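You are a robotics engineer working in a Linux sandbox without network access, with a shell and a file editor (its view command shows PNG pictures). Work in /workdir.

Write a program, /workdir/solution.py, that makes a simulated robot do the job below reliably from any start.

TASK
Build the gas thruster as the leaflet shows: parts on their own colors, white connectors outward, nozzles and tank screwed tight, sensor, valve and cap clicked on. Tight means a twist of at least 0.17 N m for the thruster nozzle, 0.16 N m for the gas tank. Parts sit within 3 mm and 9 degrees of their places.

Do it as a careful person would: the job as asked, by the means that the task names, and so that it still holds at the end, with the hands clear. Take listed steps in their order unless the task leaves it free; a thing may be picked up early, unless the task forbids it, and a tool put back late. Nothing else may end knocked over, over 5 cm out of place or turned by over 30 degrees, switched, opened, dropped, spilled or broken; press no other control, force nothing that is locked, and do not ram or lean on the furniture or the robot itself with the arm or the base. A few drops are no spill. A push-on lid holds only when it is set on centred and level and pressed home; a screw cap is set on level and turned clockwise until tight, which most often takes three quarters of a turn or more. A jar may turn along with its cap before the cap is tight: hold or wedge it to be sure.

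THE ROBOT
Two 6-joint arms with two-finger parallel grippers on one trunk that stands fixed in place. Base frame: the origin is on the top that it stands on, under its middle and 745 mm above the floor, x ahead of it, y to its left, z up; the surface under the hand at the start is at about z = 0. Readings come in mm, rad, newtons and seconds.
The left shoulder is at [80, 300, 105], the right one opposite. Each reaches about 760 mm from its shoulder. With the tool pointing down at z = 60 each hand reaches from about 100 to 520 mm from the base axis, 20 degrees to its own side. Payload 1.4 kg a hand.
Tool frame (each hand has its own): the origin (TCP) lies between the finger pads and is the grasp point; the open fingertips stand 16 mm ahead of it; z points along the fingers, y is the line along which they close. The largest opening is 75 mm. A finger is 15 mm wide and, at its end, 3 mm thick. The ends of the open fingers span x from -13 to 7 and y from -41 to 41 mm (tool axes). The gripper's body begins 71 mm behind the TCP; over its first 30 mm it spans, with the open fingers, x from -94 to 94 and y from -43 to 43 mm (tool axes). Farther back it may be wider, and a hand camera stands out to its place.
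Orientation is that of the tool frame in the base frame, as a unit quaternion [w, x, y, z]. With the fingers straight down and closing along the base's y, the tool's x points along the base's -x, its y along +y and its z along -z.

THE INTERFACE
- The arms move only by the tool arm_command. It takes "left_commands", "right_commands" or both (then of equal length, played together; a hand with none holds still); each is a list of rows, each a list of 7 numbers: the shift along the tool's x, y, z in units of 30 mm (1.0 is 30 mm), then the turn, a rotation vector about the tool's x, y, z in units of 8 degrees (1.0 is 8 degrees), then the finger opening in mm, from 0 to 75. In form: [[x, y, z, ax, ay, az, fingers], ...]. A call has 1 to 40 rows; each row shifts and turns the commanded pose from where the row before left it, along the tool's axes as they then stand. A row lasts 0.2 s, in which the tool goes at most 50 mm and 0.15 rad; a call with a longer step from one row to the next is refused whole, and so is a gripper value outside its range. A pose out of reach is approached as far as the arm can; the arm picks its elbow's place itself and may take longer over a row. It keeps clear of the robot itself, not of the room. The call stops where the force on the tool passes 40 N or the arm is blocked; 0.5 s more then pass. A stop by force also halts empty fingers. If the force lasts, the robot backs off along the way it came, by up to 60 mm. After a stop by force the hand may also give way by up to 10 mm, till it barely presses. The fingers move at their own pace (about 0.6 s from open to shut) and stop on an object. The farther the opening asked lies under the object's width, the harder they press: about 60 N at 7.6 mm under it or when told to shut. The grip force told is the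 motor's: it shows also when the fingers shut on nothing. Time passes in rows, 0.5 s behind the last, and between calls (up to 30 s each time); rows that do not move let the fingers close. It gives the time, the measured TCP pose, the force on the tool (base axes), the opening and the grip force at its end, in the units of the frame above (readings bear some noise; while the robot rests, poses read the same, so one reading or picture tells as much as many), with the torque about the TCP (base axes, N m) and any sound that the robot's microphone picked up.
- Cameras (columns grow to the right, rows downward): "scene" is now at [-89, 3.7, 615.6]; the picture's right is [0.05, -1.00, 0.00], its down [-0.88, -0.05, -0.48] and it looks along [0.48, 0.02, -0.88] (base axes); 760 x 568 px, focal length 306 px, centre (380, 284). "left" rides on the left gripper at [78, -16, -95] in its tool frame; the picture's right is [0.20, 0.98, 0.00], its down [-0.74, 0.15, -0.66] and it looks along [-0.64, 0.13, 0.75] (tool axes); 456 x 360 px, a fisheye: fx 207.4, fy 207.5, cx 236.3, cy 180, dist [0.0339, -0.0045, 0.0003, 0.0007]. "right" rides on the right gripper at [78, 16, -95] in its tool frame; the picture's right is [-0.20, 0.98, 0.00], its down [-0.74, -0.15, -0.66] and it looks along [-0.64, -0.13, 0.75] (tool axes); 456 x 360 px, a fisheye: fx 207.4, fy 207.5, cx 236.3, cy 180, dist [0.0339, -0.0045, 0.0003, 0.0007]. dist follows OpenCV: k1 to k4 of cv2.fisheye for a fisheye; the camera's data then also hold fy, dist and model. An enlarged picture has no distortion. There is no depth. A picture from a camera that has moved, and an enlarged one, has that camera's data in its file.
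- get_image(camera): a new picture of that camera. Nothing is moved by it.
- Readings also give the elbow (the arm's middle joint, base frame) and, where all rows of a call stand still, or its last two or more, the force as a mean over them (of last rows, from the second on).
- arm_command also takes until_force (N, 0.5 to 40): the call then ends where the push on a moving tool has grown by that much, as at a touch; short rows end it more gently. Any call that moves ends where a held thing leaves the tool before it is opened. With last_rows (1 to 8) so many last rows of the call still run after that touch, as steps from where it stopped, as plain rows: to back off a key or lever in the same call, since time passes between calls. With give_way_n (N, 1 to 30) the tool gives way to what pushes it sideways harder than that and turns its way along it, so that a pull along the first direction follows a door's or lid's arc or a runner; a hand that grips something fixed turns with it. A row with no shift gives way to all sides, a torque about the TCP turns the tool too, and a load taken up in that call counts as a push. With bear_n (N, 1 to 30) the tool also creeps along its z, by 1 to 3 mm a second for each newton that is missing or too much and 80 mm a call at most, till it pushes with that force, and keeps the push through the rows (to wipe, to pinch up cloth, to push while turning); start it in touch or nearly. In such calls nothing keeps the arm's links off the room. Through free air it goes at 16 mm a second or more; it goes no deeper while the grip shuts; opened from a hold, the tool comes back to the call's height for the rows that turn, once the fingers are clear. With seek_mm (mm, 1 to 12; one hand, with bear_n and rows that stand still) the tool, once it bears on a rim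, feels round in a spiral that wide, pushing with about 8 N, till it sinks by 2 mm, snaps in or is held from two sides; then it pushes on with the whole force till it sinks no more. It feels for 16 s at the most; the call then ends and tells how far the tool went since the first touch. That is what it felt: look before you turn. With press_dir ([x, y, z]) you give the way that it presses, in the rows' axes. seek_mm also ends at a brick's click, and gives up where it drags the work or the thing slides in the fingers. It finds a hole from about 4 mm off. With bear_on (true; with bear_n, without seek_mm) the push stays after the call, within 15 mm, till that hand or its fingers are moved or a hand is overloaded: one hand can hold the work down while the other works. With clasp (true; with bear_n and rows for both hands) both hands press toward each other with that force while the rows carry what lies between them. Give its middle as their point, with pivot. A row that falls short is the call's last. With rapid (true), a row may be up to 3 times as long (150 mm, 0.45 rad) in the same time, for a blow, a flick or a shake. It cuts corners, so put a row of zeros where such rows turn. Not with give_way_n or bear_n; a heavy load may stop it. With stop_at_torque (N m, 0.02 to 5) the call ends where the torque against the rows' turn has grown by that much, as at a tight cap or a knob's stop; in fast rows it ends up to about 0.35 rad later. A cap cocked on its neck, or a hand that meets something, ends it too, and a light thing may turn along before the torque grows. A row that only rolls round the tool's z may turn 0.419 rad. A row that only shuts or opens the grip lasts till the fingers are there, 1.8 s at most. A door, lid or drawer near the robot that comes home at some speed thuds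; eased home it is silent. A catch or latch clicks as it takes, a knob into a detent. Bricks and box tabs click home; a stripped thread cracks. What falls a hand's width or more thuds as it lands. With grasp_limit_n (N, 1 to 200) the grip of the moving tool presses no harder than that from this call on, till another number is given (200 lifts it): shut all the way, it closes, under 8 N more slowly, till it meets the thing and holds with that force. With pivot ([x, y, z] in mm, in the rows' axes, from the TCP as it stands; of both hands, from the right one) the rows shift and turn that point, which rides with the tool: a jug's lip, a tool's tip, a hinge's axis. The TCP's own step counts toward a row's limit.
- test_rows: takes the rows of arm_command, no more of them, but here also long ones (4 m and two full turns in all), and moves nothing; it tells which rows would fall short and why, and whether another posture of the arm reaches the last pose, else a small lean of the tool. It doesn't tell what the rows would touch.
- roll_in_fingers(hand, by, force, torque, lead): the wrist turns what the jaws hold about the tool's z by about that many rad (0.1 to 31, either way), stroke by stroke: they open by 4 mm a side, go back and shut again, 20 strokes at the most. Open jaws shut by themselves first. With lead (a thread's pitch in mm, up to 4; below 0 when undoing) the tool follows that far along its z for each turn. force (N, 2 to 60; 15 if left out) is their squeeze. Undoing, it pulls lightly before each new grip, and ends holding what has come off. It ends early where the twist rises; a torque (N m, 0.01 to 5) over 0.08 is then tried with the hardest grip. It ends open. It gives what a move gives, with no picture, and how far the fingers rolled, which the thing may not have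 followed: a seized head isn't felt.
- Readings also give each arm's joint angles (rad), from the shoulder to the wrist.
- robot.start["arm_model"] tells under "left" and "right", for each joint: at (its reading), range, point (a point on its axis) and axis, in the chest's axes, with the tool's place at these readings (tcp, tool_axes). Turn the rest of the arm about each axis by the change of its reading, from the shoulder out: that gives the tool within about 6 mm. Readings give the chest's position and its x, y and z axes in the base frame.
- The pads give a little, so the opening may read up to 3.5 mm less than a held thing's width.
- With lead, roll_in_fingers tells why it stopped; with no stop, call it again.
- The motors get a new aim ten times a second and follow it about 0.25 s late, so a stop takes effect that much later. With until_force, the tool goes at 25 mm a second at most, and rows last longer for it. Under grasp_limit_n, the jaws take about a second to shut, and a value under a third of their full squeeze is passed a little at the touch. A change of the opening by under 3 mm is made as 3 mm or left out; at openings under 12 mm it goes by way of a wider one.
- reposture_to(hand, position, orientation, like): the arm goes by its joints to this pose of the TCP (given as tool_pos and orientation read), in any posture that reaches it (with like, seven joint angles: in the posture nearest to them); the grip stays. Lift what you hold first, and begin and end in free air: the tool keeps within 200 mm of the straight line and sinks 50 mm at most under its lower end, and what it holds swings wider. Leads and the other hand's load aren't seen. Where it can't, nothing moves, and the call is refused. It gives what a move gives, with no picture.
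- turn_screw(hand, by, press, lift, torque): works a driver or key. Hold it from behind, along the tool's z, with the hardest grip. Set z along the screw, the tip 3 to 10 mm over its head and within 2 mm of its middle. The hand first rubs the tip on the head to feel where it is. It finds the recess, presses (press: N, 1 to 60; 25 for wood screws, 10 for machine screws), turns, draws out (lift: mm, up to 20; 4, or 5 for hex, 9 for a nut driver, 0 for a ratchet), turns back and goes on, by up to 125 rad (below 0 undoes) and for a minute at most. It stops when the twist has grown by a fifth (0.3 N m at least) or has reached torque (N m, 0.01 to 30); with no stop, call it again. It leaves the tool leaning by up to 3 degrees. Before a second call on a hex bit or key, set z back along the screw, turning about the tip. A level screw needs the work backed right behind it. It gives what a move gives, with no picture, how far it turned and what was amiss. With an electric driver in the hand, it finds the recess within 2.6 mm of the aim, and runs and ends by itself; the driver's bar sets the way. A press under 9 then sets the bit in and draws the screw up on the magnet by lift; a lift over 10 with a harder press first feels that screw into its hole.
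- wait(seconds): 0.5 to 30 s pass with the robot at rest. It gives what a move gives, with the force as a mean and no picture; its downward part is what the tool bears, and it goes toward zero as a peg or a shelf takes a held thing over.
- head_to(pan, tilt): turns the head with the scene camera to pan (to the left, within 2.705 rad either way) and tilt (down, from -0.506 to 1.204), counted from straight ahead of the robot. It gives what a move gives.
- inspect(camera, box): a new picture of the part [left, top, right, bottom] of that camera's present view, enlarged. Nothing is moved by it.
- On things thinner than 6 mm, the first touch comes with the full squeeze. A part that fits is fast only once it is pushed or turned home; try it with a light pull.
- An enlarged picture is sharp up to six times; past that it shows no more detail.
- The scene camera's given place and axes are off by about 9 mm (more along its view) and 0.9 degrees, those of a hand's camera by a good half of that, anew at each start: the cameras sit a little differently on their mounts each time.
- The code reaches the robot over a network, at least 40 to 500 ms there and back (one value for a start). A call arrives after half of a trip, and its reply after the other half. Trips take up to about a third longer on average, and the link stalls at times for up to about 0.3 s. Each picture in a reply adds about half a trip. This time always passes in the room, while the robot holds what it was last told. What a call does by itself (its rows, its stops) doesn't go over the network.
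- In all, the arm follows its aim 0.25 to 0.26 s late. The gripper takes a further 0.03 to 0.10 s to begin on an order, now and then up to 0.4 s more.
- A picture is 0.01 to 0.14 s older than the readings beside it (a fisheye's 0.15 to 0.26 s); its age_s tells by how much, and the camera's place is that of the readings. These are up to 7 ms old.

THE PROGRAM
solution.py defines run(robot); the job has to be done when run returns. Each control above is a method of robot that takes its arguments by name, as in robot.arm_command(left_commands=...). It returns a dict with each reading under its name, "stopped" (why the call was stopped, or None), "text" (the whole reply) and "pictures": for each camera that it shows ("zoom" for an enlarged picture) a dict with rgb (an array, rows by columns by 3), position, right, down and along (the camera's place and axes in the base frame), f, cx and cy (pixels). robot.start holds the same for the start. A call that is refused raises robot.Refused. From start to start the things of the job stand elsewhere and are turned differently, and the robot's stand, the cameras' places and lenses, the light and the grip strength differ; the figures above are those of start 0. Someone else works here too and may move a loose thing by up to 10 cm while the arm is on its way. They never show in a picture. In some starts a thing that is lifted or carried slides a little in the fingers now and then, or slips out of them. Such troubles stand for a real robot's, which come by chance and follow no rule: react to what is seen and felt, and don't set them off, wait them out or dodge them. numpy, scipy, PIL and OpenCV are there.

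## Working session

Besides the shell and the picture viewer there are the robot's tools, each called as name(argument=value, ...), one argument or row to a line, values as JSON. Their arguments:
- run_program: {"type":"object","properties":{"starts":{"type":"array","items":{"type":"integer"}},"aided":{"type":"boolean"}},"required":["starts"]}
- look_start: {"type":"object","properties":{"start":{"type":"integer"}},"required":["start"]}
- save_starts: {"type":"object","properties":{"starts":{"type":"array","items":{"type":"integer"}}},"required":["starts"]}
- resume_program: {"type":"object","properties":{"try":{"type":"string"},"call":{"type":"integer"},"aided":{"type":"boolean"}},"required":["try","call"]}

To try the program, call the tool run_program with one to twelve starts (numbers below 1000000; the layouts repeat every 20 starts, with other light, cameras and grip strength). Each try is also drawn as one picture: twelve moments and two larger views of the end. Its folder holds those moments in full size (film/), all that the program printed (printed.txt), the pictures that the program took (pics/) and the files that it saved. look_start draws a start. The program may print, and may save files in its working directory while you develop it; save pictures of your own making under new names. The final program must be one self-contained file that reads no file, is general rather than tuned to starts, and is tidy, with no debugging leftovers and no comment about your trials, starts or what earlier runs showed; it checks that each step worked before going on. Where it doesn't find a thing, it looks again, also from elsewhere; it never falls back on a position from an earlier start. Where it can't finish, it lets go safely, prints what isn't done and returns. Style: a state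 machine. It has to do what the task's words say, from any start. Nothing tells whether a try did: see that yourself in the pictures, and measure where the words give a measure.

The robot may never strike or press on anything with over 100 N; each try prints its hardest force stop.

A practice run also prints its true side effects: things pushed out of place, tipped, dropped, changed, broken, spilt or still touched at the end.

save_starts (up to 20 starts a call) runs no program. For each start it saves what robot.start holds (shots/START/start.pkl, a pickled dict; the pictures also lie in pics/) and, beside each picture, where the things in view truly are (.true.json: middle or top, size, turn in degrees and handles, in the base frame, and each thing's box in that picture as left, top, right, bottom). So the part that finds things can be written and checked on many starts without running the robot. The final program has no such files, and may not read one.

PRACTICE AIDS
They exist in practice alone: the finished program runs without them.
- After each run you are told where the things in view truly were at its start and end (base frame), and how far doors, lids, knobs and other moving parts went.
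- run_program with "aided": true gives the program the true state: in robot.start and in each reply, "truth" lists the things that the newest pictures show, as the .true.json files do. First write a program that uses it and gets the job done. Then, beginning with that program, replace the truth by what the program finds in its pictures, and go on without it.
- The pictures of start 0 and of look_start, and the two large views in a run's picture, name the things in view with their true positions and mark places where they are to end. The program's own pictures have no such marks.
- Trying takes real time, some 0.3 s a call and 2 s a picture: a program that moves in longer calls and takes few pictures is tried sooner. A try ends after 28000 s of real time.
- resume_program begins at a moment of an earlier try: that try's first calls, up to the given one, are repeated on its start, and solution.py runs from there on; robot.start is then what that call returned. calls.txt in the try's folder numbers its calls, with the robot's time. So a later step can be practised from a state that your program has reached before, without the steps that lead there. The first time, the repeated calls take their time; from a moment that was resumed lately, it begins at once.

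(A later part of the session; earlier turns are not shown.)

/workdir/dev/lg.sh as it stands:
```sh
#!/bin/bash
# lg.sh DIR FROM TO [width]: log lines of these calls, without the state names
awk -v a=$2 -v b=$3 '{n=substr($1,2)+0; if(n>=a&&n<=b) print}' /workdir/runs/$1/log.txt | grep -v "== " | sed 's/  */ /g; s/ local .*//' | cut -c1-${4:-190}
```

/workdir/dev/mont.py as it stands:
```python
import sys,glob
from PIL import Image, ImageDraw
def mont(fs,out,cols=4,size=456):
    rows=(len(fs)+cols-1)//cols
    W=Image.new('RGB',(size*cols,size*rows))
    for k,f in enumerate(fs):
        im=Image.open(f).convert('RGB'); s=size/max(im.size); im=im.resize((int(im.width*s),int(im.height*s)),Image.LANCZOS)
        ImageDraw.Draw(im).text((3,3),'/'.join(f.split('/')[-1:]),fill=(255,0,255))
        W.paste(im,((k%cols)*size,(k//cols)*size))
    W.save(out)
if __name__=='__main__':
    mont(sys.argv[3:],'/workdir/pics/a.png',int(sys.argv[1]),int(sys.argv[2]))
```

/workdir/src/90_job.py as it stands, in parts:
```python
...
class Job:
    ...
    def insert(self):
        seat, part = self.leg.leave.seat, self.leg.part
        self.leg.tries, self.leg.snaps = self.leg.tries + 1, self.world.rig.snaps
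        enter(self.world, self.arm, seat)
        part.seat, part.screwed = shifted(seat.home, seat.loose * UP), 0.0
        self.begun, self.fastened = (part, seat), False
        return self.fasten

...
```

```bash
cd /workdir; grep -n "leant" runs/034_start123/log.txt | cut -c1-500; for d in runs/034_*; do echo "$d $(grep -c "'sound\|heard\|snap" $d/log.txt)"; done; grep -n "   \* " runs/034_start138/log.txt | cut -c1-260; dev/lg.sh 034_start138 785 860 200
```

```text
154:[440 570s]    * arm_command {} None {'the right forearm leant on something, up to 10 N': ''}
156:[446 579s]    * arm_command {} None {'the right forearm leant on something, up to 4 N': ''}
runs/034_start123 3
runs/034_start125 3
runs/034_start126 3
runs/034_start127 3
runs/034_start128 3
runs/034_start129 3
runs/034_start130 3
runs/034_start131 3
runs/034_start133 3
runs/034_start134 3
runs/034_start138 2
runs/034_start139 3
379:[739 1249s]     * arm_command {} None {'heard': 'snap'}
403:[769 1306s]     * arm_command {} None {'heard': 'snap'}
[785 1331s] close_on gap 16.4 grip vs plan [-0.01 0. -1.01]
[788 1334s] check_load cap s0.80 n50 gap 16.4 change [ 0.03 1.64 0.26 -0.06 -0.13 0.09]
[790 1339s] check_load cap s0.80 n50 gap 16.4 change [0. 0. 0. 0. 0. 0.]
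[791 1339s] check r manifold s0.78 n793 moved [-0.3 -0.04 0.12]
[797 1347s] sink to -5 () {'first': 8} calls 1 foot [0.48 0.9 8.59] lead [-0.16 0.48 -4.36] F [4.9 0.2 3.1] Tz -0.03
[798 1352s] wiggle 7.0 foot [ 0.51 -0.59 8.27] lead [-0.44 0.54 -2.68]
[799 1358s] wiggle 8.0 foot [ 0.61 -0.01 8.29] lead [-0.52 0.11 -2.99]
[800 1360s] ease moved [-1.52 -2.02 -2.25 -0.77 0.6 -0.07] lead [-39.01 -9.27 -44.05] F [ 4.1 0.8 11.5] Tz 0.05
[801 1362s] ease moved [-1.86 -1.24 -2.41 -1.14 0.31 0.29] lead [-59.35 -14.58 -65.92] F [ 3.2 1.2 17.1] Tz 0.28
[802 1364s] ease moved [-3. -0.57 -5.57 -0.71 0.82 0.51] lead [-80.14 -20.01 -83.44] F [ 3.3 2.1 22. ] Tz 0.33
[803 1365s] ease moved [-0.74 -0.04 -2.37 -0.48 0.38 0.15] lead [ -98.21 -25.04 -100.02] F [ 6.4 2.1 25.9] Tz 0.43
[804 1367s] ease moved [-0.58 -0.36 -1.01 -0.27 0.16 0.28] lead [-112.3 -28.2 -113.96] F [ 6.1 2.6 30.2] Tz 0.45
[805 1368s] take_aim moved [ 7.36 2.46 8.93 0.4 -2.37 0.91] F [-1.7 0.6 2.4] Tz 0.19
[806 1370s] comes_off True [ 6.95 2.91 13.63]
[806 1370s] click FAILED: the cap does not click 
[806 1370s] TROUBLE the cap does not click 
[809 1373s] comes_off True [-0.11 0.13 4.1 ]
[811 1375s] check_load cap s0.78 n793 gap 16.4 change [0. 0. 0. 0. 0. 0.]
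[812 1375s] check r manifold s0.80 n806 moved [-0.67 -0.77 0.01]
[818 1383s] sink to -5 () {'first': 8} calls 2 foot [1.14 0.07 7.52] lead [ -0.73 0.08 -12.07] F [-0.1 -0.7 7.2] Tz 0.07
[819 1389s] wiggle 7.0 foot [ 1.17 -0.08 8.46] lead [-1.06 0.09 -3.93]
[820 1394s] wiggle 8.0 foot [1.21 0.82 8.71] lead [-1.18 -0.83 -3.26]
[821 1396s] ease moved [-2.19 -2.7 -2.84 -0.85 0.6 -0.07] lead [-38.96 -8.5 -43.98] F [-1.3 -0.2 9.3] Tz 0.09
[822 1398s] ease moved [-1.54 -0.33 -1.23 -0.32 0.36 0.17] lead [-59.96 -14.57 -67.65] F [ 1.9 0.3 16.8] Tz 0.21
[823 1400s] ease moved [-3.24 -0.43 -5.01 -0.49 0.94 0.11] lead [-80.51 -20.56 -86.15] F [ 3.3 1.2 22. ] Tz 0.37
[824 1402s] ease moved [-0.97 -0.57 -3.01 -0.96 0.39 0.64] lead [ -99.07 -25.42 -102.18] F [ 6.1 2.7 26.7] Tz 0.38
[825 1403s] ease moved [-0.42 0.07 -1.2 -0.49 0.35 0.11] lead [-113.35 -29.21 -115.75] F [ 4.3 1.9 30. ] Tz 0.52
[826 1404s] take_aim moved [ 7.63 2.33 9.39 0.43 -2.59 0.99] F [6.3 0. 4.9] Tz 0.32
[827 1406s] comes_off True [ 6.93 2.79 13.25]
[827 1406s] click FAILED: the cap does not click 
[827 1406s] TROUBLE the cap does not click 
[830 1410s] comes_off True [-0.95 -0. 4.64]
[832 1411s] check_load cap s0.80 n806 gap 16.4 change [0. 0. 0. 0. 0. 0.]
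[833 1411s] check r manifold s0.80 n812 moved [-0.09 -0.04 -0.03]
[836 1416s] sink to -5 () {'first': 8} calls 1 foot [ 0.8 -0.34 7.91] lead [-1.21 -0.27 -5.18] F [0.3 0.2 3.4] Tz 0.02
[837 1421s] wiggle 7.0 foot [ 1.34 -0.28 8.45] lead [-1.21 0.34 -3.53]
[838 1427s] wiggle 8.0 foot [ 1.29 -0.03 8.59] lead [-1.28 0.08 -3.13]
[839 1429s] ease moved [-1.8 -0.96 -2.39 -0.66 0.54 -0.09] lead [-38.63 -10.3 -43.88] F [ 2.8 1.1 11.3] Tz 0.09
[840 1431s] ease moved [-2.01 -0.77 -1.56 -0.52 0.4 0.32] lead [-59. -15.53 -66.71] F [ 2.9 0.3 17.9] Tz 0.29
[841 1433s] ease moved [-3.14 -0.94 -5.66 -0.94 0.99 0.48] lead [-79.59 -21.03 -83.96] F [ 5.1 1.9 20.8] Tz 0.34
[842 1434s] ease moved [-0.85 -0.44 -2.67 -0.42 0.41 0.16] lead [-97.25 -25.34 -99.93] F [ 7. 3.3 26.7] Tz 0.38
[843 1436s] ease moved [-0.45 -0.15 -1.11 -0.43 0.18 0.08] lead [-111.3 -29.3 -113.77] F [ 6.7 3. 31. ] Tz 0.56
[844 1437s] take_aim moved [ 7.69 2.38 9.39 0.45 -2.57 1.15] F [0.4 0.3 2.6] Tz 0.2
[846 1440s] comes_off False [ 7.29 2.79 10.71]
[846 1440s] click calls 8
[850 1444s] check r manifold s0.75 n911 moved [ 0.26 -0.05 -0.25]
[851 1444s] check_seat s0.92 n43 [ 0.11 0.03 0.86 -0.1 -0.01 0. ]
[852 1449s] plan_leg 0.3s filter r tilt0 lev30 spin135 at[365. -18.] c1.0 -> r tilt0 lev30 spin45 at[ 496. -243.] c2.2 SEAT
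[855 1455s] check r filter s0.82 n63 moved [ 0.34 0.06 -0. ]
[860 1462s] close_on gap 10.5 grip vs plan [-0.1 -0. -0.22]
```

```bash
cd /workdir; dev/lg.sh 034_start138 715 786 200; ls runs/034_start138/o_07[7-9]* runs/034_start138/o_08[0-5]*; grep -n "^ *\(788\|790\|791\|811\|812\|832\|833\|850\|851\)\b" runs/034_start138/calls.txt | cut -c1-200; ls runs/034_start138/pics | grep png | sed -n '95,125p' | tr '\n' ' '
```

```text
[715 1200s] check_seat s0.86 n138 [ 0.59 0.45 -0.83 0.05 0.06 -0. ]
[716 1205s] plan_leg 1.2s valve r tilt0 lev16 spin120 at[326. -52.] c0.8 -> r tilt0 lev16 spin255 at[ 531. -280.] c3.2 SEAT
[719 1212s] check r valve s0.88 n78 moved [0.26 0.2 0. ]
[724 1219s] close_on gap 16.8 grip vs plan [-0.4 0. -0.38]
[727 1223s] check_load valve s0.78 n50 gap 16.8 change [ 1.45 1.56 1.28 -0.27 0.49 0. ]
[729 1227s] check_load valve s0.66 n43 gap 16.8 change [ 0.17 0.12 -0.34 0. -0.03 -0. ]
[730 1227s] check r manifold s0.87 n679 moved [-0.26 -0.54 0. ]
[734 1233s] sink to -5 () {'first': 8} calls 1 foot [-0.78 -1.89 7.91] lead [ 0.75 0.16 -4.89] F [1.9 1.2 3.5] Tz -0.03
[735 1239s] wiggle 7.0 foot [-0.98 -1.5 8.4 ] lead [ 1.04 1.41 -3.48]
[736 1244s] wiggle 8.0 foot [-1.24 -0.99 8.26] lead [ 1.22 1.02 -2.86]
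[737 1246s] ease moved [-1.16 0.89 -5.06 0.33 0.5 0.08] lead [-18.45 6.01 -38. ] F [ 1.3 0. 10.9] Tz 0.01
[738 1248s] ease moved [-1.02 -0.17 -1.89 -0.02 0.53 -0.02] lead [-27.94 9.95 -59.2 ] F [-1.7 -0.7 15. ] Tz 0.03
[739 1249s] * arm_command {} None {'heard': 'snap'}
[739 1249s] ease moved [-0.96 -0.38 -5.43 0.24 0.67 -0.16] lead [-37.72 14.12 -76.44] F [ 0.1 -0.4 20.2] Tz 0.03
[739 1249s] click calls 3
[740 1250s] take_aim moved [ 2.97 -1.71 3.53 -0.5 -0.84 -0.13] F [4. 1.1 1.1] Tz -0.04
[743 1254s] check r manifold s0.84 n718 moved [-0.49 1.47 0.27]
[744 1254s] check_seat s0.73 n50 [ 0.95 0.52 -0.67 -0.17 -0.21 0. ]
[745 1261s] plan_leg 0.6s sensor r tilt0 lev18 spin150 at[435. -27.] c1.4 -> r tilt0 lev18 spin45 at[ 475. -193.] c3.6 SEAT
[748 1268s] check r sensor s0.69 n67 moved [0.68 0.09 0. ]
[754 1276s] close_on gap 16.8 grip vs plan [-0.6 0. -0.39]
[757 1279s] check_load sensor s0.94 n62 gap 16.8 change [ 1.15 1.55 1.11 -0.09 0.36 0. ]
[759 1288s] check_load sensor s0.92 n61 gap 16.8 change [ 0.12 0.07 -0.23 -0.05 -0.08 0. ]
[760 1288s] check r manifold s0.85 n590 moved [ 1.11 -0.13 -0.29]
[765 1295s] sink to -5 () {'first': 8} calls 1 foot [ 1.44 -0.67 8.31] lead [-0.34 0.5 -4.19] F [4.2 1. 2.2] Tz 0.01
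[766 1301s] wiggle 7.0 foot [ 0.72 -0.8 5.68] lead [-0.72 0.77 -0.36]
[767 1302s] sink to -5 () {} calls 1 foot [0.04 0.12 1.21] lead [-0.85 0.67 -6.19] F [3.1 0.4 4.3] Tz -0.02
[768 1304s] ease moved [-0.73 -1.33 -1.19 -0.42 0.2 0.07] lead [-15.42 -10.06 -35.67] F [ 0.2 -0.7 11.9] Tz -0.09
[769 1306s] * arm_command {} None {'heard': 'snap'}
[769 1306s] ease moved [-0.21 -0.23 -1.53 -0.16 0.2 -0.03] lead [-24.07 -16.1 -54.1 ] F [ 0. 0.8 16.9] Tz 0.01
[769 1306s] click calls 2
[773 1310s] check r manifold s0.87 n728 moved [-0.12 0.59 0.08]
[774 1310s] check_seat s0.87 n72 [ 0.18 -0.03 -0.21 -0.32 0.29 0. ]
[775 1315s] plan_leg 1.2s cap r tilt36 lev15 spin0 at[ 657. -388.] c2.7 -> r tilt36 lev15 spin180 at[ 449. -219.] c10.3 SEAT
[778 1322s] check r cap s0.86 n85 moved [-0.97 1.15 0. ]
[785 1331s] close_on gap 16.4 grip vs plan [-0.01 0. -1.01]
runs/034_start138/o_0773.jpg
runs/034_start138/o_0774.jpg
runs/034_start138/o_0778.jpg
runs/034_start138/o_0788.jpg
runs/034_start138/o_0791.jpg
runs/034_start138/o_0812.jpg
runs/034_start138/o_0833.jpg
runs/034_start138/o_0850.jpg
runs/034_start138/o_0851.jpg
runs/034_start138/o_0855.jpg
788:788 1334.5 s inspect
790:790 1339.2 s inspect
791:791 1339.6 s inspect
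811:811 1375.1 s inspect
812:812 1375.5 s inspect
832:832 1411.5 s inspect
833:833 1411.8 s inspect
850:850 1444.2 s inspect
851:851 1445.0 s inspect
454_zoom.png 455_zoom.png 588_zoom.png 589_zoom.png 594_zoom.png 609_zoom.png 611_zoom.png 612_zoom.png 775_zoom.png 776_zoom.png 780_zoom.png 788_zoom.png 790_zoom.png 791_zoom.png 804_zoom.png 805_zoom.png 810_zoom.png 819_zoom.png 821_zoom.png 822_zoom.png 835_zoom.png 836_zoom.png 840_zoom.png 851_zoom.png 853_zoom.png 854_zoom.png 874_zoom.png 875_zoom.png 896_zoom.png 897_zoom.png 914_zoom.png 
```

```bash
cd /workdir; cat src/50_robot.py
```

```text
# ---------------------------------------------------------------- the robot

DEAD_BAND = np.array([2.0, 3.5, 3.0, 3.0, 3.5, 3.5]) / 1000  # rad by which a joint trails its aim
STIFFNESS = np.array([80.0, 80.0, 80.0, 10.0, 10.0, 10.0])  # N m per rad that it lags
CORRECTION = np.array([0.7, 0.7, 0.7, 0.4, 0.4, 0.4])  # the share of an error that a nudge takes back
READING_NOISE, JOINT_NOISE = spread(0.1, 0.06), 0.0005


class Trouble(Exception):
    """A step did not go as it should."""


class Blocked(Trouble):
    """An arm did not get to where it was sent."""


class Lost(Trouble):
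    """A thing is not where it was believed to be."""

    def __init__(self, thing, how="is not where it was"):
        super().__init__(f"the {thing.kind.name} {how}")
        self.thing = thing


class Rig:
    """The robot's calls, its newest readings and what is believed of its errors."""

    def __init__(self, robot):
        self.robot, self.readings, self.belief = robot, robot.start, Belief()
        self.snaps = 0  # how many have been heard
        self.head = Head(self)
        self.arms = [Arm(self, "left"), Arm(self, "right")]

    def call(self, name, **arguments):
        try:
            reply = getattr(self.robot, name)(**arguments)
        except self.robot.Refused as refusal:
            raise Trouble(f"{name} was refused: {refusal}") from refusal
        if "left_tool_pos" in reply:
            self.readings = reply
        self.snaps += "snap" in str(reply.get("heard"))
        return reply


class Camera:
    """A camera whose true place follows from the told one and from its errors in the belief."""

    def __init__(self, rig, name):
        self.rig, self.name = rig, name
        data = rig.robot.start["pictures"][name]
        self.lens, self.limits = Lens(data), np.array(data["rgb"].shape[1::-1])

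    @property
    def errors(self):
        return self.rig.belief[self]

    def develop(self, data):
        picture = Picture(data)
        picture.camera, picture.locate = self, self.locator(picture.frame)
        picture.frame = picture.locate(self.errors)
        return picture

    def whole(self):
        return self.develop(self.rig.call("get_image", camera=self.name)["pictures"][self.name])

    def zoom(self, pixel, half):
        """An enlarged picture round a pixel; half is half its height in pixels of the plain view."""
        limits = self.limits
        half = np.minimum(max(half, np.max(limits / self.aspect) / 12) * self.aspect, limits / 2)
        pixel = np.clip(pixel, half, limits - half)
        corners = [int(round(value)) for value in (*(pixel - half), *(pixel + half))]
        return self.develop(self.rig.call("inspect", camera=self.name, box=corners)["pictures"]["zoom"])

    def look(self, point, radius):
        """An enlarged picture of a ball in the room."""
        local = carry(inverse(self.view), point)
        rim = local + radius * np.array([heading(angle) for angle in np.arange(8) * math.tau / 8])
        pixels = self.lens.project(rim)
        return self.zoom(self.lens.project(local), np.max(np.ptp(pixels, axis=0) / self.aspect) / 2)


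class Head(Camera):
    aspect = np.array([4 / 3, 1])

    def __init__(self, rig):
        super().__init__(rig, "scene")
        self.told = camera_frame(rig.robot.start["pictures"]["scene"])
        rig.belief.reset(self, np.zeros(6), spread((6, 6, 10), 0.8))

    @property
    def view(self):
        return self.locator(self.told)(self.errors)

    def turn(self, pan, tilt):
        if abs(self.rig.readings["head pan, tilt"][0] - pan) > 0.05:
            self.rig.call("head_to", pan=float(pan), tilt=float(tilt))
            self.whole()

    def locator(self, told):
        self.told = told
        return lambda errors: told @ nudged(np.eye(4), errors)


class Arm(Camera):
    """One arm with its hand and camera. Joints are as they are read; poses are the true ones."""
    aspect = np.ones(2)

    def __init__(self, rig, name):
        super().__init__(rig, name)
        self.chain = Chain(rig.robot.start, name)
        self.mount = inverse(self.told_tool) @ camera_frame(rig.robot.start["pictures"][name])
        rig.belief.reset(self, ARM_ERRORS, ARM_DEVIATION)
        self.aim, self.aim_known, self.calibrated = self.joints, False, False
        self.opening, self.load, self.grip = 75.0, None, None  # grip: the load's pose in the tool

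    def reading(self, name):
        return self.rig.readings[f"{self.name}_{name}"]

    @property
    def told_tool(self):
        w, x, y, z = self.reading("orientation")
        return pose(self.reading("tool_pos"), Rotation.from_quat([x, y, z, w]).as_matrix())

    @property
    def joints(self):
        return self.refined(self.told_tool)

    def refined(self, told_tool):
        """The joint readings, made finer with a told pose of the tool."""
        rough = np.array(self.reading("joint angles"))[JOINTS]
        tool, points, axes = self.chain.forward(rough)
        gains = np.hstack([np.cross(axes, tool[:3, 3] - points), axes]) / READING_NOISE
        error = difference(told_tool, tool) / READING_NOISE
        return rough + np.linalg.solve(gains @ gains.T + np.eye(6) / JOINT_NOISE ** 2, gains @ error)

    @property
    def tool(self):
        return self.forward(self.joints)[0]

    @property
    def view(self):
        return self.tool @ self.true_mount(self.errors)

    def true_mount(self, errors):
        return self.mount @ nudged(np.eye(4), errors[MOUNT])

    def foot_error(self, errors):
        return nudged(pose(self.chain.foot), errors[FOOT]) @ pose(-self.chain.foot)

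    def locator(self, told):
        joints = self.refined(told @ inverse(self.mount))
        return lambda errors: self.forward(joints, errors)[0] @ self.true_mount(errors)

    def forward(self, joints, errors=None):
        """The tool's true pose and the joints' true points."""
        errors = self.errors if errors is None else errors
        tools, points, _ = self.chain.forward(joints + errors[OFFSETS] + errors[SAG] * self.chain.loads(joints))
        foot = self.foot_error(errors)
        return foot @ tools, carry(foot, points)

    def solve(self, targets):
        """Joints that put the tool truly at these poses, and their room (below 0: out of reach)."""
        errors = self.errors
        joints, miss = self.chain.solve(inverse(self.foot_error(errors)) @ np.asarray(targets))
        joints = joints - errors[OFFSETS]
        joints = joints - errors[SAG] * self.chain.loads(joints)
        return joints, np.where(miss < 0.5, self.chain.room(joints), -1.0)

    def blockers(self):
        """The parts of the hand that may hide things from a camera."""
        tool, gap = self.tool, self.reading("finger_gap")
        return [(BODY_SHAPE, tool)] + [(shape, tool @ pose((0, side * gap / 2, 0)))
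                                       for side, shape in FINGER_SHAPES.items()]

    def take_aim(self):
        """Command the pose that the tool has: the aim is then known, and the hand bears on nothing."""
        joints = self.joints
        try:
            self.rig.call("reposture_to", hand=self.name, position=list(self.reading("tool_pos")),
                          orientation=list(self.reading("orientation")),
                          like=list(self.reading("joint angles")))
            self.aim, self.aim_known = joints, True
        except Trouble:
            self.aim = self.joints

    def in_rows(self, postures):
        """The postures, with more put in where a step is too long for one row."""
        tools, result = self.chain.forward(postures)[0], [postures[0]]
        for index in range(1, len(postures)):
            twist = difference(tools[index], tools[index - 1])
            count = math.ceil(max(np.linalg.norm(twist[:3]) / 46, np.linalg.norm(twist[3:]) / 0.147, 1e-3))
            result.extend(np.linspace(postures[index - 1], postures[index], count + 1)[1:])
        return np.array(result)

    def follow(self, postures, rest=0):
        """Aim at the postures, one a row, and then rest for some rows; gives the last reply."""
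        if not self.aim_known:
            self.take_aim()
        postures = self.in_rows(np.vstack([self.aim, *postures]))
        postures = np.vstack([postures, np.repeat(postures[-1:], rest, 0)])
        tools = self.chain.forward(postures)[0]
        steps = [inverse(before) @ after for before, after in zip(tools, tools[1:])]
        rows = [[*(step[:3, 3] / 30).round(6).tolist(),
                 *(np.degrees(rotation_vector(step[:3, :3])) / 8).round(6).tolist(), float(self.opening)]
                for step in steps]
        for first in range(0, len(rows), 40):
            reply = self.rig.call("arm_command", **{f"{self.name}_commands": rows[first:first + 40]})
            self.aim = postures[min(first + 40, len(rows))]
            if reply["stopped"]:
                self.aim, self.aim_known = self.joints, False
                break
        if self.load and (self.reading("finger_gap") < 4 or "left the tool" in str(reply["stopped"])):
            raise Lost(self.load, "has left the fingers")
        return reply

    def move(self, postures, rest=0):
        """Follow the postures where nothing should stop the arm."""
        stopped = self.follow(postures, rest)["stopped"]
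        if stopped:
            raise Blocked(f"the {self.name} arm stopped: {stopped}")

    def trace(self, tools):
        """Postures that lead the tool through these poses, ahead of the joints' friction."""
        postures, room = self.solve(tools)
        if room.min() < 0:
            raise Trouble(f"the {self.name} arm cannot reach that far")
        before = np.vstack([self.joints, self.joints, postures[:-2]])[:len(postures)]
        return postures + DEAD_BAND * np.clip((postures - before) / 0.003, -1, 1)

    def slide(self, target, step=8.0, rest=0):
        """Go straight to a pose nearby, by so many mm a row."""
        tool = self.tool
        twist = difference(target, tool)
        count = math.ceil(max(np.linalg.norm(twist[:3]) / step, np.linalg.norm(twist[3:]) / 0.08, 1e-3))
        self.move(self.trace([nudged(tool, twist * (index + 1) / count) for index in range(count)]), rest)

    @property
    def gains(self):
        """The tool's twist per rad of each joint."""
        tool, points, axes = self.chain.forward(self.joints + self.errors[OFFSETS])
        return np.hstack([np.cross(axes, tool[:3, 3] - points), axes]).T

    @property
    def lead(self):
        """The twist from where the tool is to where it is aimed."""
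        return self.gains @ (self.aim - self.joints)

    def nudge(self, *twists):
        """Shift the aim by a small twist, or to each of several in turn."""
        self.move([self.aim + np.linalg.solve(self.gains, twist) for twist in twists])

    def settle(self, target, tolerance=0.8, tries=7):
        """Correct until the tool rests within the tolerance of the target."""
        for _ in range(tries):
            if self.distance(target) < tolerance:
                break
            self.nudge(CORRECTION * np.clip(difference(target, self.tool), -spread(3, 2), spread(3, 2)))

    def distance(self, target):
        twist = difference(target, self.tool)
        return max(np.linalg.norm(twist[:3]), 40 * np.linalg.norm(twist[3:]))

    def yielding(self, point, force, torque=0.0):
        """By how much the aim has to lead the joints to push down (N) and turn clockwise (N m) at a point."""
        moment = np.cross(point - self.tool[:3, 3], -force * UP) / 1000 - torque * UP
        torques = self.gains.T @ np.concatenate([-force * UP / 1000, moment])
        return torques * (1 / STIFFNESS + self.errors[SAG])

    def ease_to(self, aim, rest=0):
        """Shift the aim of a blocked arm in small steps; gives the reply."""
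        count = math.ceil(np.abs(aim - self.aim).max() / 0.02 + 1e-3)
        return self.follow(np.linspace(self.aim, aim, count + 1)[1:], rest)

    def set_fingers(self, opening):
        self.opening = opening
        self.follow([], rest=2)
```

```bash
cd /workdir; d=runs/034_start138; python3 - <<'E'
import glob,json,re
d='/workdir/runs/034_start138/'
fs=sorted(glob.glob(d+'pics/*_zoom.png'),key=lambda f:int(re.findall(r'(\d+)_zoom',f)[0]))
calls=[int(l.split()[0]) for l in open(d+'calls.txt') if 'inspect' in l]
print(len(fs),len(calls))
m=dict(zip(calls,fs))
import sys; sys.path.insert(0,'/workdir/dev')
from mont import mont
mont([m[c] for c in (788,790,791,811,812,832,833,850,851)],'/tmp/m.png',3,450)
E
```

```text
134 134
```

View /tmp/m.png

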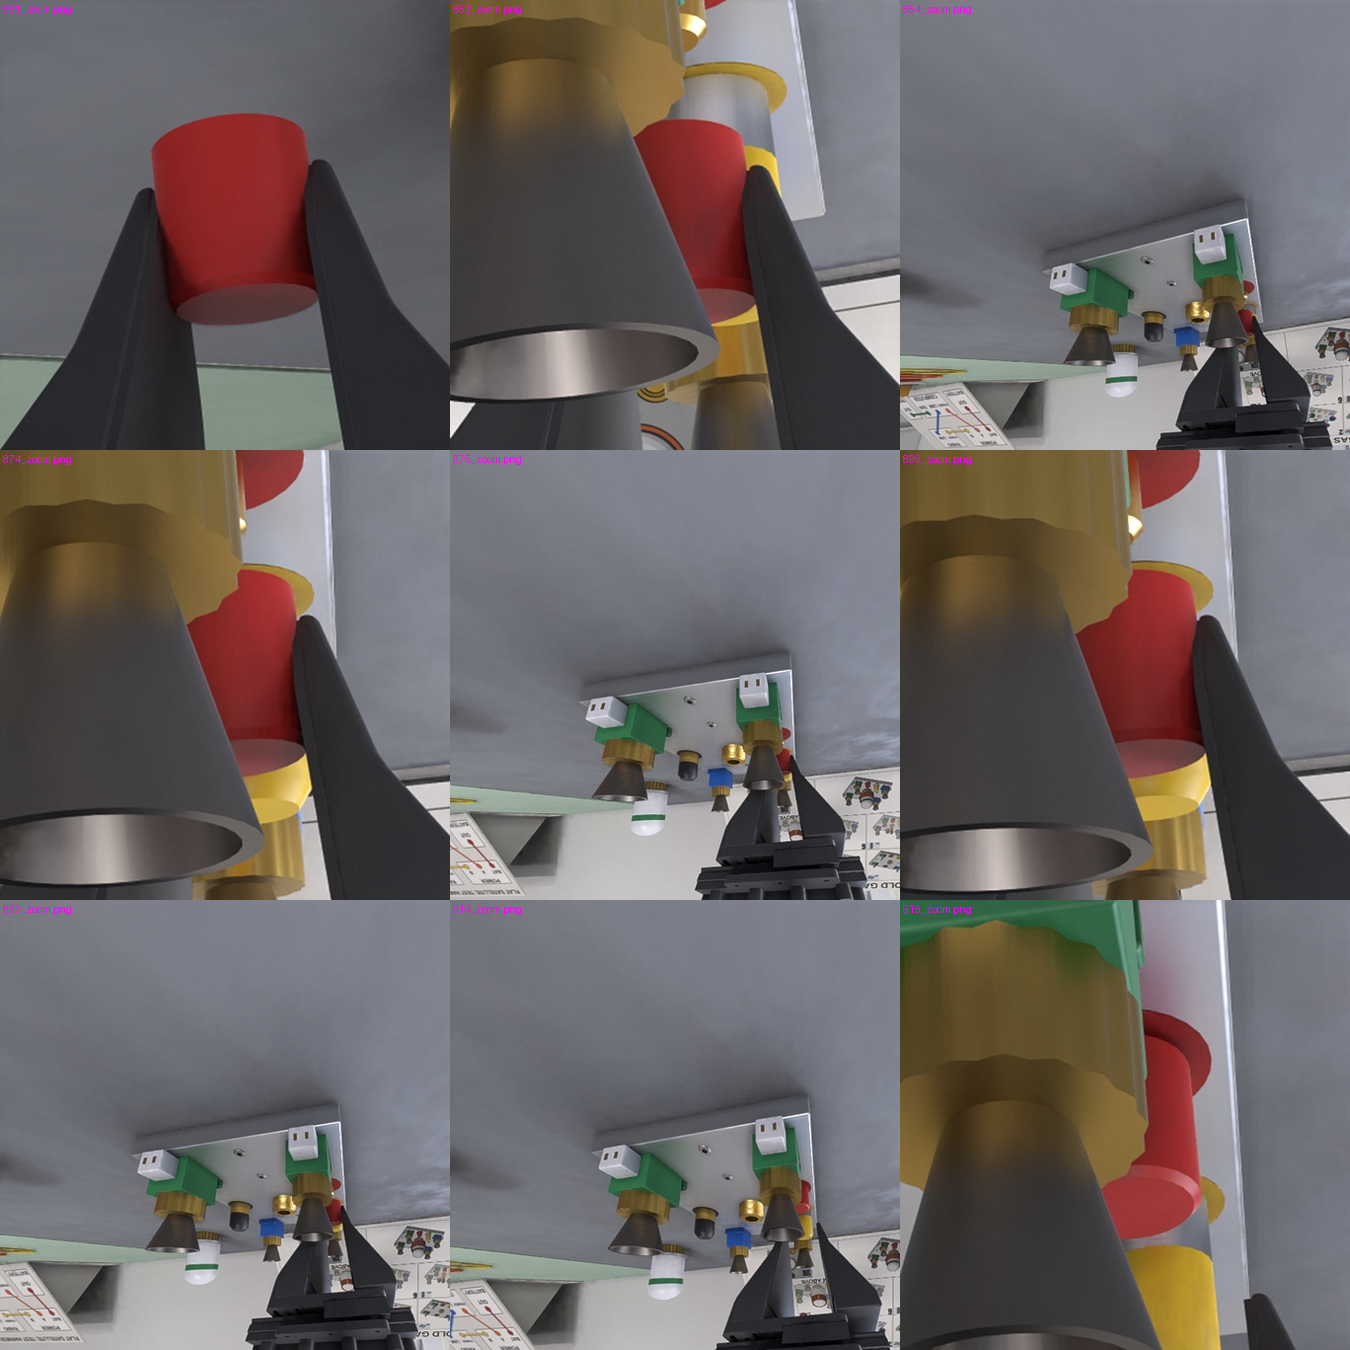

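```bash
cd /workdir; for d in runs/03[34]_*; do echo -n "$(grep -c "'heard': 'snap" $d/log.txt) "; done; echo; cat runs/03[34]_*/log.txt | grep "SEAT" | grep "plan_leg" | sed 's/.*s \([a-z ]*\) [lr] tilt.*-> [lr] \(tilt-*[0-9]*\) .*/\1 \2/' | sort | uniq -c; grep "SEAT" runs/03[34]_*/log.txt | grep -e "-> [lr] tilt-*[234][0-9]" | cut -c1-220
```

```text
3 3 3 3 0 3 3 3 3 3 3 3 3 3 3 3 3 3 3 3 3 3 2 3 
      2 blue coil tilt-18
      4 blue coil tilt-9
     51 blue coil tilt0
      5 blue coil tilt18
      2 blue coil tilt27
      6 blue coil tilt9
      2 cap tilt-9
     16 cap tilt0
      2 cap tilt18
      2 cap tilt27
      2 cap tilt36
      1 cap tilt9
      1 collar tilt-36
      4 collar tilt-9
      4 collar tilt0
      3 collar tilt18
      2 collar tilt27
      4 collar tilt36
      1 collar tilt45
      4 collar tilt9
     23 filter tilt0
      1 green coil tilt-18
      7 green coil tilt-9
     33 green coil tilt0
      6 green coil tilt18
      2 green coil tilt27
      2 green coil tilt36
      2 green coil tilt45
      8 green coil tilt9
      5 nozzle tilt-9
     72 nozzle tilt0
      8 nozzle tilt18
      5 nozzle tilt27
      2 nozzle tilt36
      2 nozzle tilt45
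      5 nozzle tilt9
      3 sensor tilt-9
     18 sensor tilt0
      1 sensor tilt27
      1 sensor tilt9
      4 tank tilt0
      6 tank tilt18
      5 tank tilt27
      2 tank tilt36
      2 tank tilt45
      4 tank tilt9
      1 valve tilt-9
     20 valve tilt0
      2 valve tilt36
      1 valve tilt9
runs/033_start100/log.txt:[178 325s] plan_leg 0.5s green coil r tilt36 lev20 spin180 at[470.  50.] c3.1 -> r tilt36 lev20 spin180 at[396.  14.] c7.5 SEAT
runs/033_start100/log.txt:[731 1468s] plan_leg 0.3s tank l tilt36 lev58 spin285 at[ 156. -183.] c3.4 -> l tilt36 lev58 spin120 stroke135 at[354.  79.] c8.1 SEAT
runs/033_start100/log.txt:[863 1733s] plan_leg 0.4s collar r tilt27 lev20 spin15 at[ 441. -148.] c1.5 -> r tilt27 lev20 spin120 at[355.  82.] c5.3 SEAT
runs/033_start101/log.txt:[614 1290s] plan_leg 0.4s sensor r tilt27 lev18 spin105 at[267. 186.] c1.8 -> r tilt27 lev18 spin0 at[ 437. -299.] c6.2 SEAT
runs/033_start104/log.txt:[841 1523s] plan_leg 0.3s collar r tilt36 lev20 spin0 at[ 663. -335.] c2.6 -> r tilt36 lev20 spin75 at[ 268. -335.] c7.1 SEAT
runs/033_start106/log.txt:[927 1403s] plan_leg 0.2s tank r tilt27 lev58 spin15 at[ 460. -219.] c1.5 -> r tilt27 lev58 spin75 stroke90 at[179. 128.] c7.5 SEAT
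runs/033_start110/log.txt:[967 1559s] plan_leg 0.3s valve l tilt36 lev16 spin345 at[630. 218.] c2.0 -> l tilt36 lev16 spin90 at[224. 145.] c7.9 SEAT
runs/033_start112/log.txt:[578 1024s] plan_leg 0.3s nozzle l tilt27 lev15 spin225 at[ 241. -163.] c2.2 -> l tilt27 lev15 spin195 stroke120 at[398. 146.] c8.3 SEAT
runs/033_start112/log.txt:[835 1469s] plan_leg 0.3s tank r tilt27 lev58 spin0 at[ 281. -235.] c1.5 -> r tilt27 lev58 spin270 stroke75 at[336. 104.] c8.2 SEAT
runs/033_start113/log.txt:[192 307s] plan_leg 4.2s green coil r tilt45 lev20 spin270 across at[ 646. -430.] c4.9 -> r tilt45 lev20 spin270 across at[ 556. -233.] c13.6 SEAT
runs/033_start113/log.txt:[571 978s] plan_leg 0.3s nozzle r tilt27 lev15 spin330 at[ 446. -486.] c1.5 -> r tilt27 lev15 spin30 stroke105 at[ 555. -241.] c9.1 SEAT
runs/033_start113/log.txt:[905 1490s] plan_leg 0.2s tank r tilt45 lev58 spin330 at[ 613. -551.] c2.5 -> r tilt45 lev58 spin45 stroke120 at[ 481. -222.] c10.3 SEAT
runs/033_start113/log.txt:[1101 1835s] plan_leg 0.1s collar r tilt45 lev20 spin180 at[ 184. -110.] c2.6 -> r tilt45 lev20 spin45 at[ 478. -222.] c9.1 SEAT
runs/033_start115/log.txt:[154 243s] plan_leg 4.1s green coil r tilt36 lev20 spin90 across at[ 639. -475.] c6.1 -> r tilt36 lev20 spin90 across at[ 353. -272.] c11.3 SEAT
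runs/033_start115/log.txt:[589 1091s] plan_leg 0.1s cap r tilt27 lev15 spin345 at[ 600. -436.] c1.8 -> r tilt27 lev15 spin0 at[ 313. -369.] c6.9 SEAT
runs/033_start115/log.txt:[733 1361s] plan_leg 0.3s collar r tilt27 lev20 spin0 at[ 611. -361.] c1.8 -> r tilt27 lev20 spin285 at[ 292. -319.] c5.3 SEAT
runs/033_start117/log.txt:[208 327s] plan_leg 0.9s green coil r tilt27 lev20 spin180 at[ 614. -221.] c2.8 -> r tilt27 lev20 spin180 at[ 386. -188.] c5.8 SEAT
runs/033_start117/log.txt:[565 917s] plan_leg 3.5s nozzle l tilt36 lev15 spin330 at[389. 131.] c3.8 -> l tilt36 lev15 spin105 stroke105 at[405. -67.] c10.7 SEAT
runs/033_start117/log.txt:[591 960s] plan_leg 3.4s nozzle l tilt36 lev15 spin330 at[391. 130.] c3.7 -> l tilt36 lev15 spin105 stroke105 at[406. -68.] c10.7 SEAT
runs/033_start117/log.txt:[739 1190s] plan_leg 3.7s nozzle r tilt45 lev15 spin0 at[ 719. -311.] c5.6 -> r tilt45 lev15 spin135 stroke75 at[493. -80.] c14.3 SEAT
runs/033_start117/log.txt:[984 1541s] plan_leg 0.3s cap r tilt27 lev15 spin0 at[ 617. -305.] c1.9 -> r tilt27 lev15 spin180 at[ 376. -122.] c7.0 SEAT
runs/034_start123/log.txt:[1031 1747s] plan_leg 0.3s collar r tilt36 lev20 spin300 at[ 383. -805.] c2.7 -> r tilt36 lev20 spin120 at[ 280. -399.] c7.1 SEAT
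runs/034_start125/log.txt:[253 446s] plan_leg 0.2s blue coil l tilt27 lev20 spin0 at[281. 214.] c2.2 -> l tilt27 lev20 spin0 at[ 298. -182.] c7.3 SEAT
runs/034_start125/log.txt:[854 1689s] plan_leg 0.3s collar r tilt36 lev20 spin0 at[ 662. -249.] c2.6 -> r tilt36 lev20 spin240 at[ 224. -157.] c7.2 SEAT
runs/034_start126/log.txt:[1009 1731s] plan_leg 0.2s tank r tilt27 lev58 spin15 at[ 456. -225.] c1.5 -> r tilt27 lev58 spin75 stroke90 at[176. 121.] c7.3 SEAT
runs/034_start128/log.txt:[674 1247s] plan_leg 0.2s tank r tilt27 lev58 spin345 at[ 563. -427.] c1.6 -> r tilt27 lev58 spin300 stroke150 at[ 302. -288.] c6.3 SEAT
runs/034_start128/log.txt:[794 1470s] plan_leg 0.2s collar r tilt36 lev20 spin0 at[ 665. -307.] c2.7 -> r tilt36 lev20 spin240 at[ 299. -286.] c7.0 SEAT
runs/034_start129/log.txt:[469 878s] plan_leg 0.2s nozzle r tilt27 lev15 spin15 at[ 632. -278.] c2.7 -> r tilt27 lev15 spin150 stroke180 at[ 447. -166.] c8.3 SEAT
runs/034_start130/log.txt:[902 1403s] plan_leg 0.3s valve l tilt36 lev16 spin0 at[634. 231.] c2.1 -> l tilt36 lev16 spin90 at[227. 150.] c7.9 SEAT
runs/034_start131/log.txt:[687 1222s] plan_leg 0.2s tank r tilt36 lev58 spin0 at[ 649. -263.] c2.5 -> r tilt36 lev58 spin150 stroke150 at[324. -98.] c8.0 SEAT
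runs/034_start133/log.txt:[273 478s] plan_leg 3.8s green coil r tilt45 lev20 spin270 across at[ 646. -427.] c4.9 -> r tilt45 lev20 spin270 across at[ 555. -232.] c13.6 SEAT
runs/034_start133/log.txt:[656 1275s] plan_leg 0.3s nozzle r tilt27 lev15 spin330 at[ 447. -486.] c1.5 -> r tilt27 lev15 spin30 stroke105 at[ 555. -229.] c9.3 SEAT
runs/034_start133/log.txt:[926 1752s] plan_leg 0.2s tank r tilt45 lev58 spin330 at[ 615. -550.] c2.5 -> r tilt45 lev58 spin45 stroke135 at[ 481. -215.] c10.2 SEAT
runs/034_start133/log.txt:[1059 2000s] plan_leg 0.1s collar r tilt-36 lev20 spin0 at[ 663. -288.] c3.1 -> r tilt-36 lev20 spin225 at[ 479. -215.] c9.4 SEAT
runs/034_start134/log.txt:[709 1232s] plan_leg 0.2s tank r tilt27 lev58 spin0 at[ 610. -339.] c2.6 -> r tilt27 lev58 spin135 stroke135 at[ 344. -146.] c6.4 SEAT
runs/034_start138/log.txt:[118 165s] plan_leg 0.4s blue coil r tilt27 lev20 spin0 at[501. -84.] c2.0 -> r tilt27 lev20 spin0 at[ 575. -228.] c5.8 SEAT
runs/034_start138/log.txt:[149 208s] plan_leg 3.1s green coil r tilt27 lev20 spin90 across at[ 619. -181.] c6.4 -> r tilt27 lev20 spin90 across at[ 486. -314.] c9.1 SEAT
runs/034_start138/log.txt:[535 915s] plan_leg 0.3s nozzle r tilt27 lev15 spin60 at[358. 166.] c1.8 -> r tilt27 lev15 spin180 stroke75 at[ 573. -235.] c10.0 SEAT
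runs/034_start138/log.txt:[775 1315s] plan_leg 1.2s cap r tilt36 lev15 spin0 at[ 657. -388.] c2.7 -> r tilt36 lev15 spin180 at[ 449. -219.] c10.3 SEAT
runs/034_start139/log.txt:[535 1001s] plan_leg 1.8s nozzle r tilt45 lev15 spin345 at[ 675. -464.] c3.2 -> r tilt45 lev15 spin315 stroke75 at[ 507. -316.] c14.4 SEAT
runs/034_start139/log.txt:[790 1434s] plan_leg 0.1s cap r tilt36 lev15 spin345 at[ 648. -421.] c2.6 -> r tilt36 lev15 spin0 at[ 475. -345.] c8.5 SEAT
```

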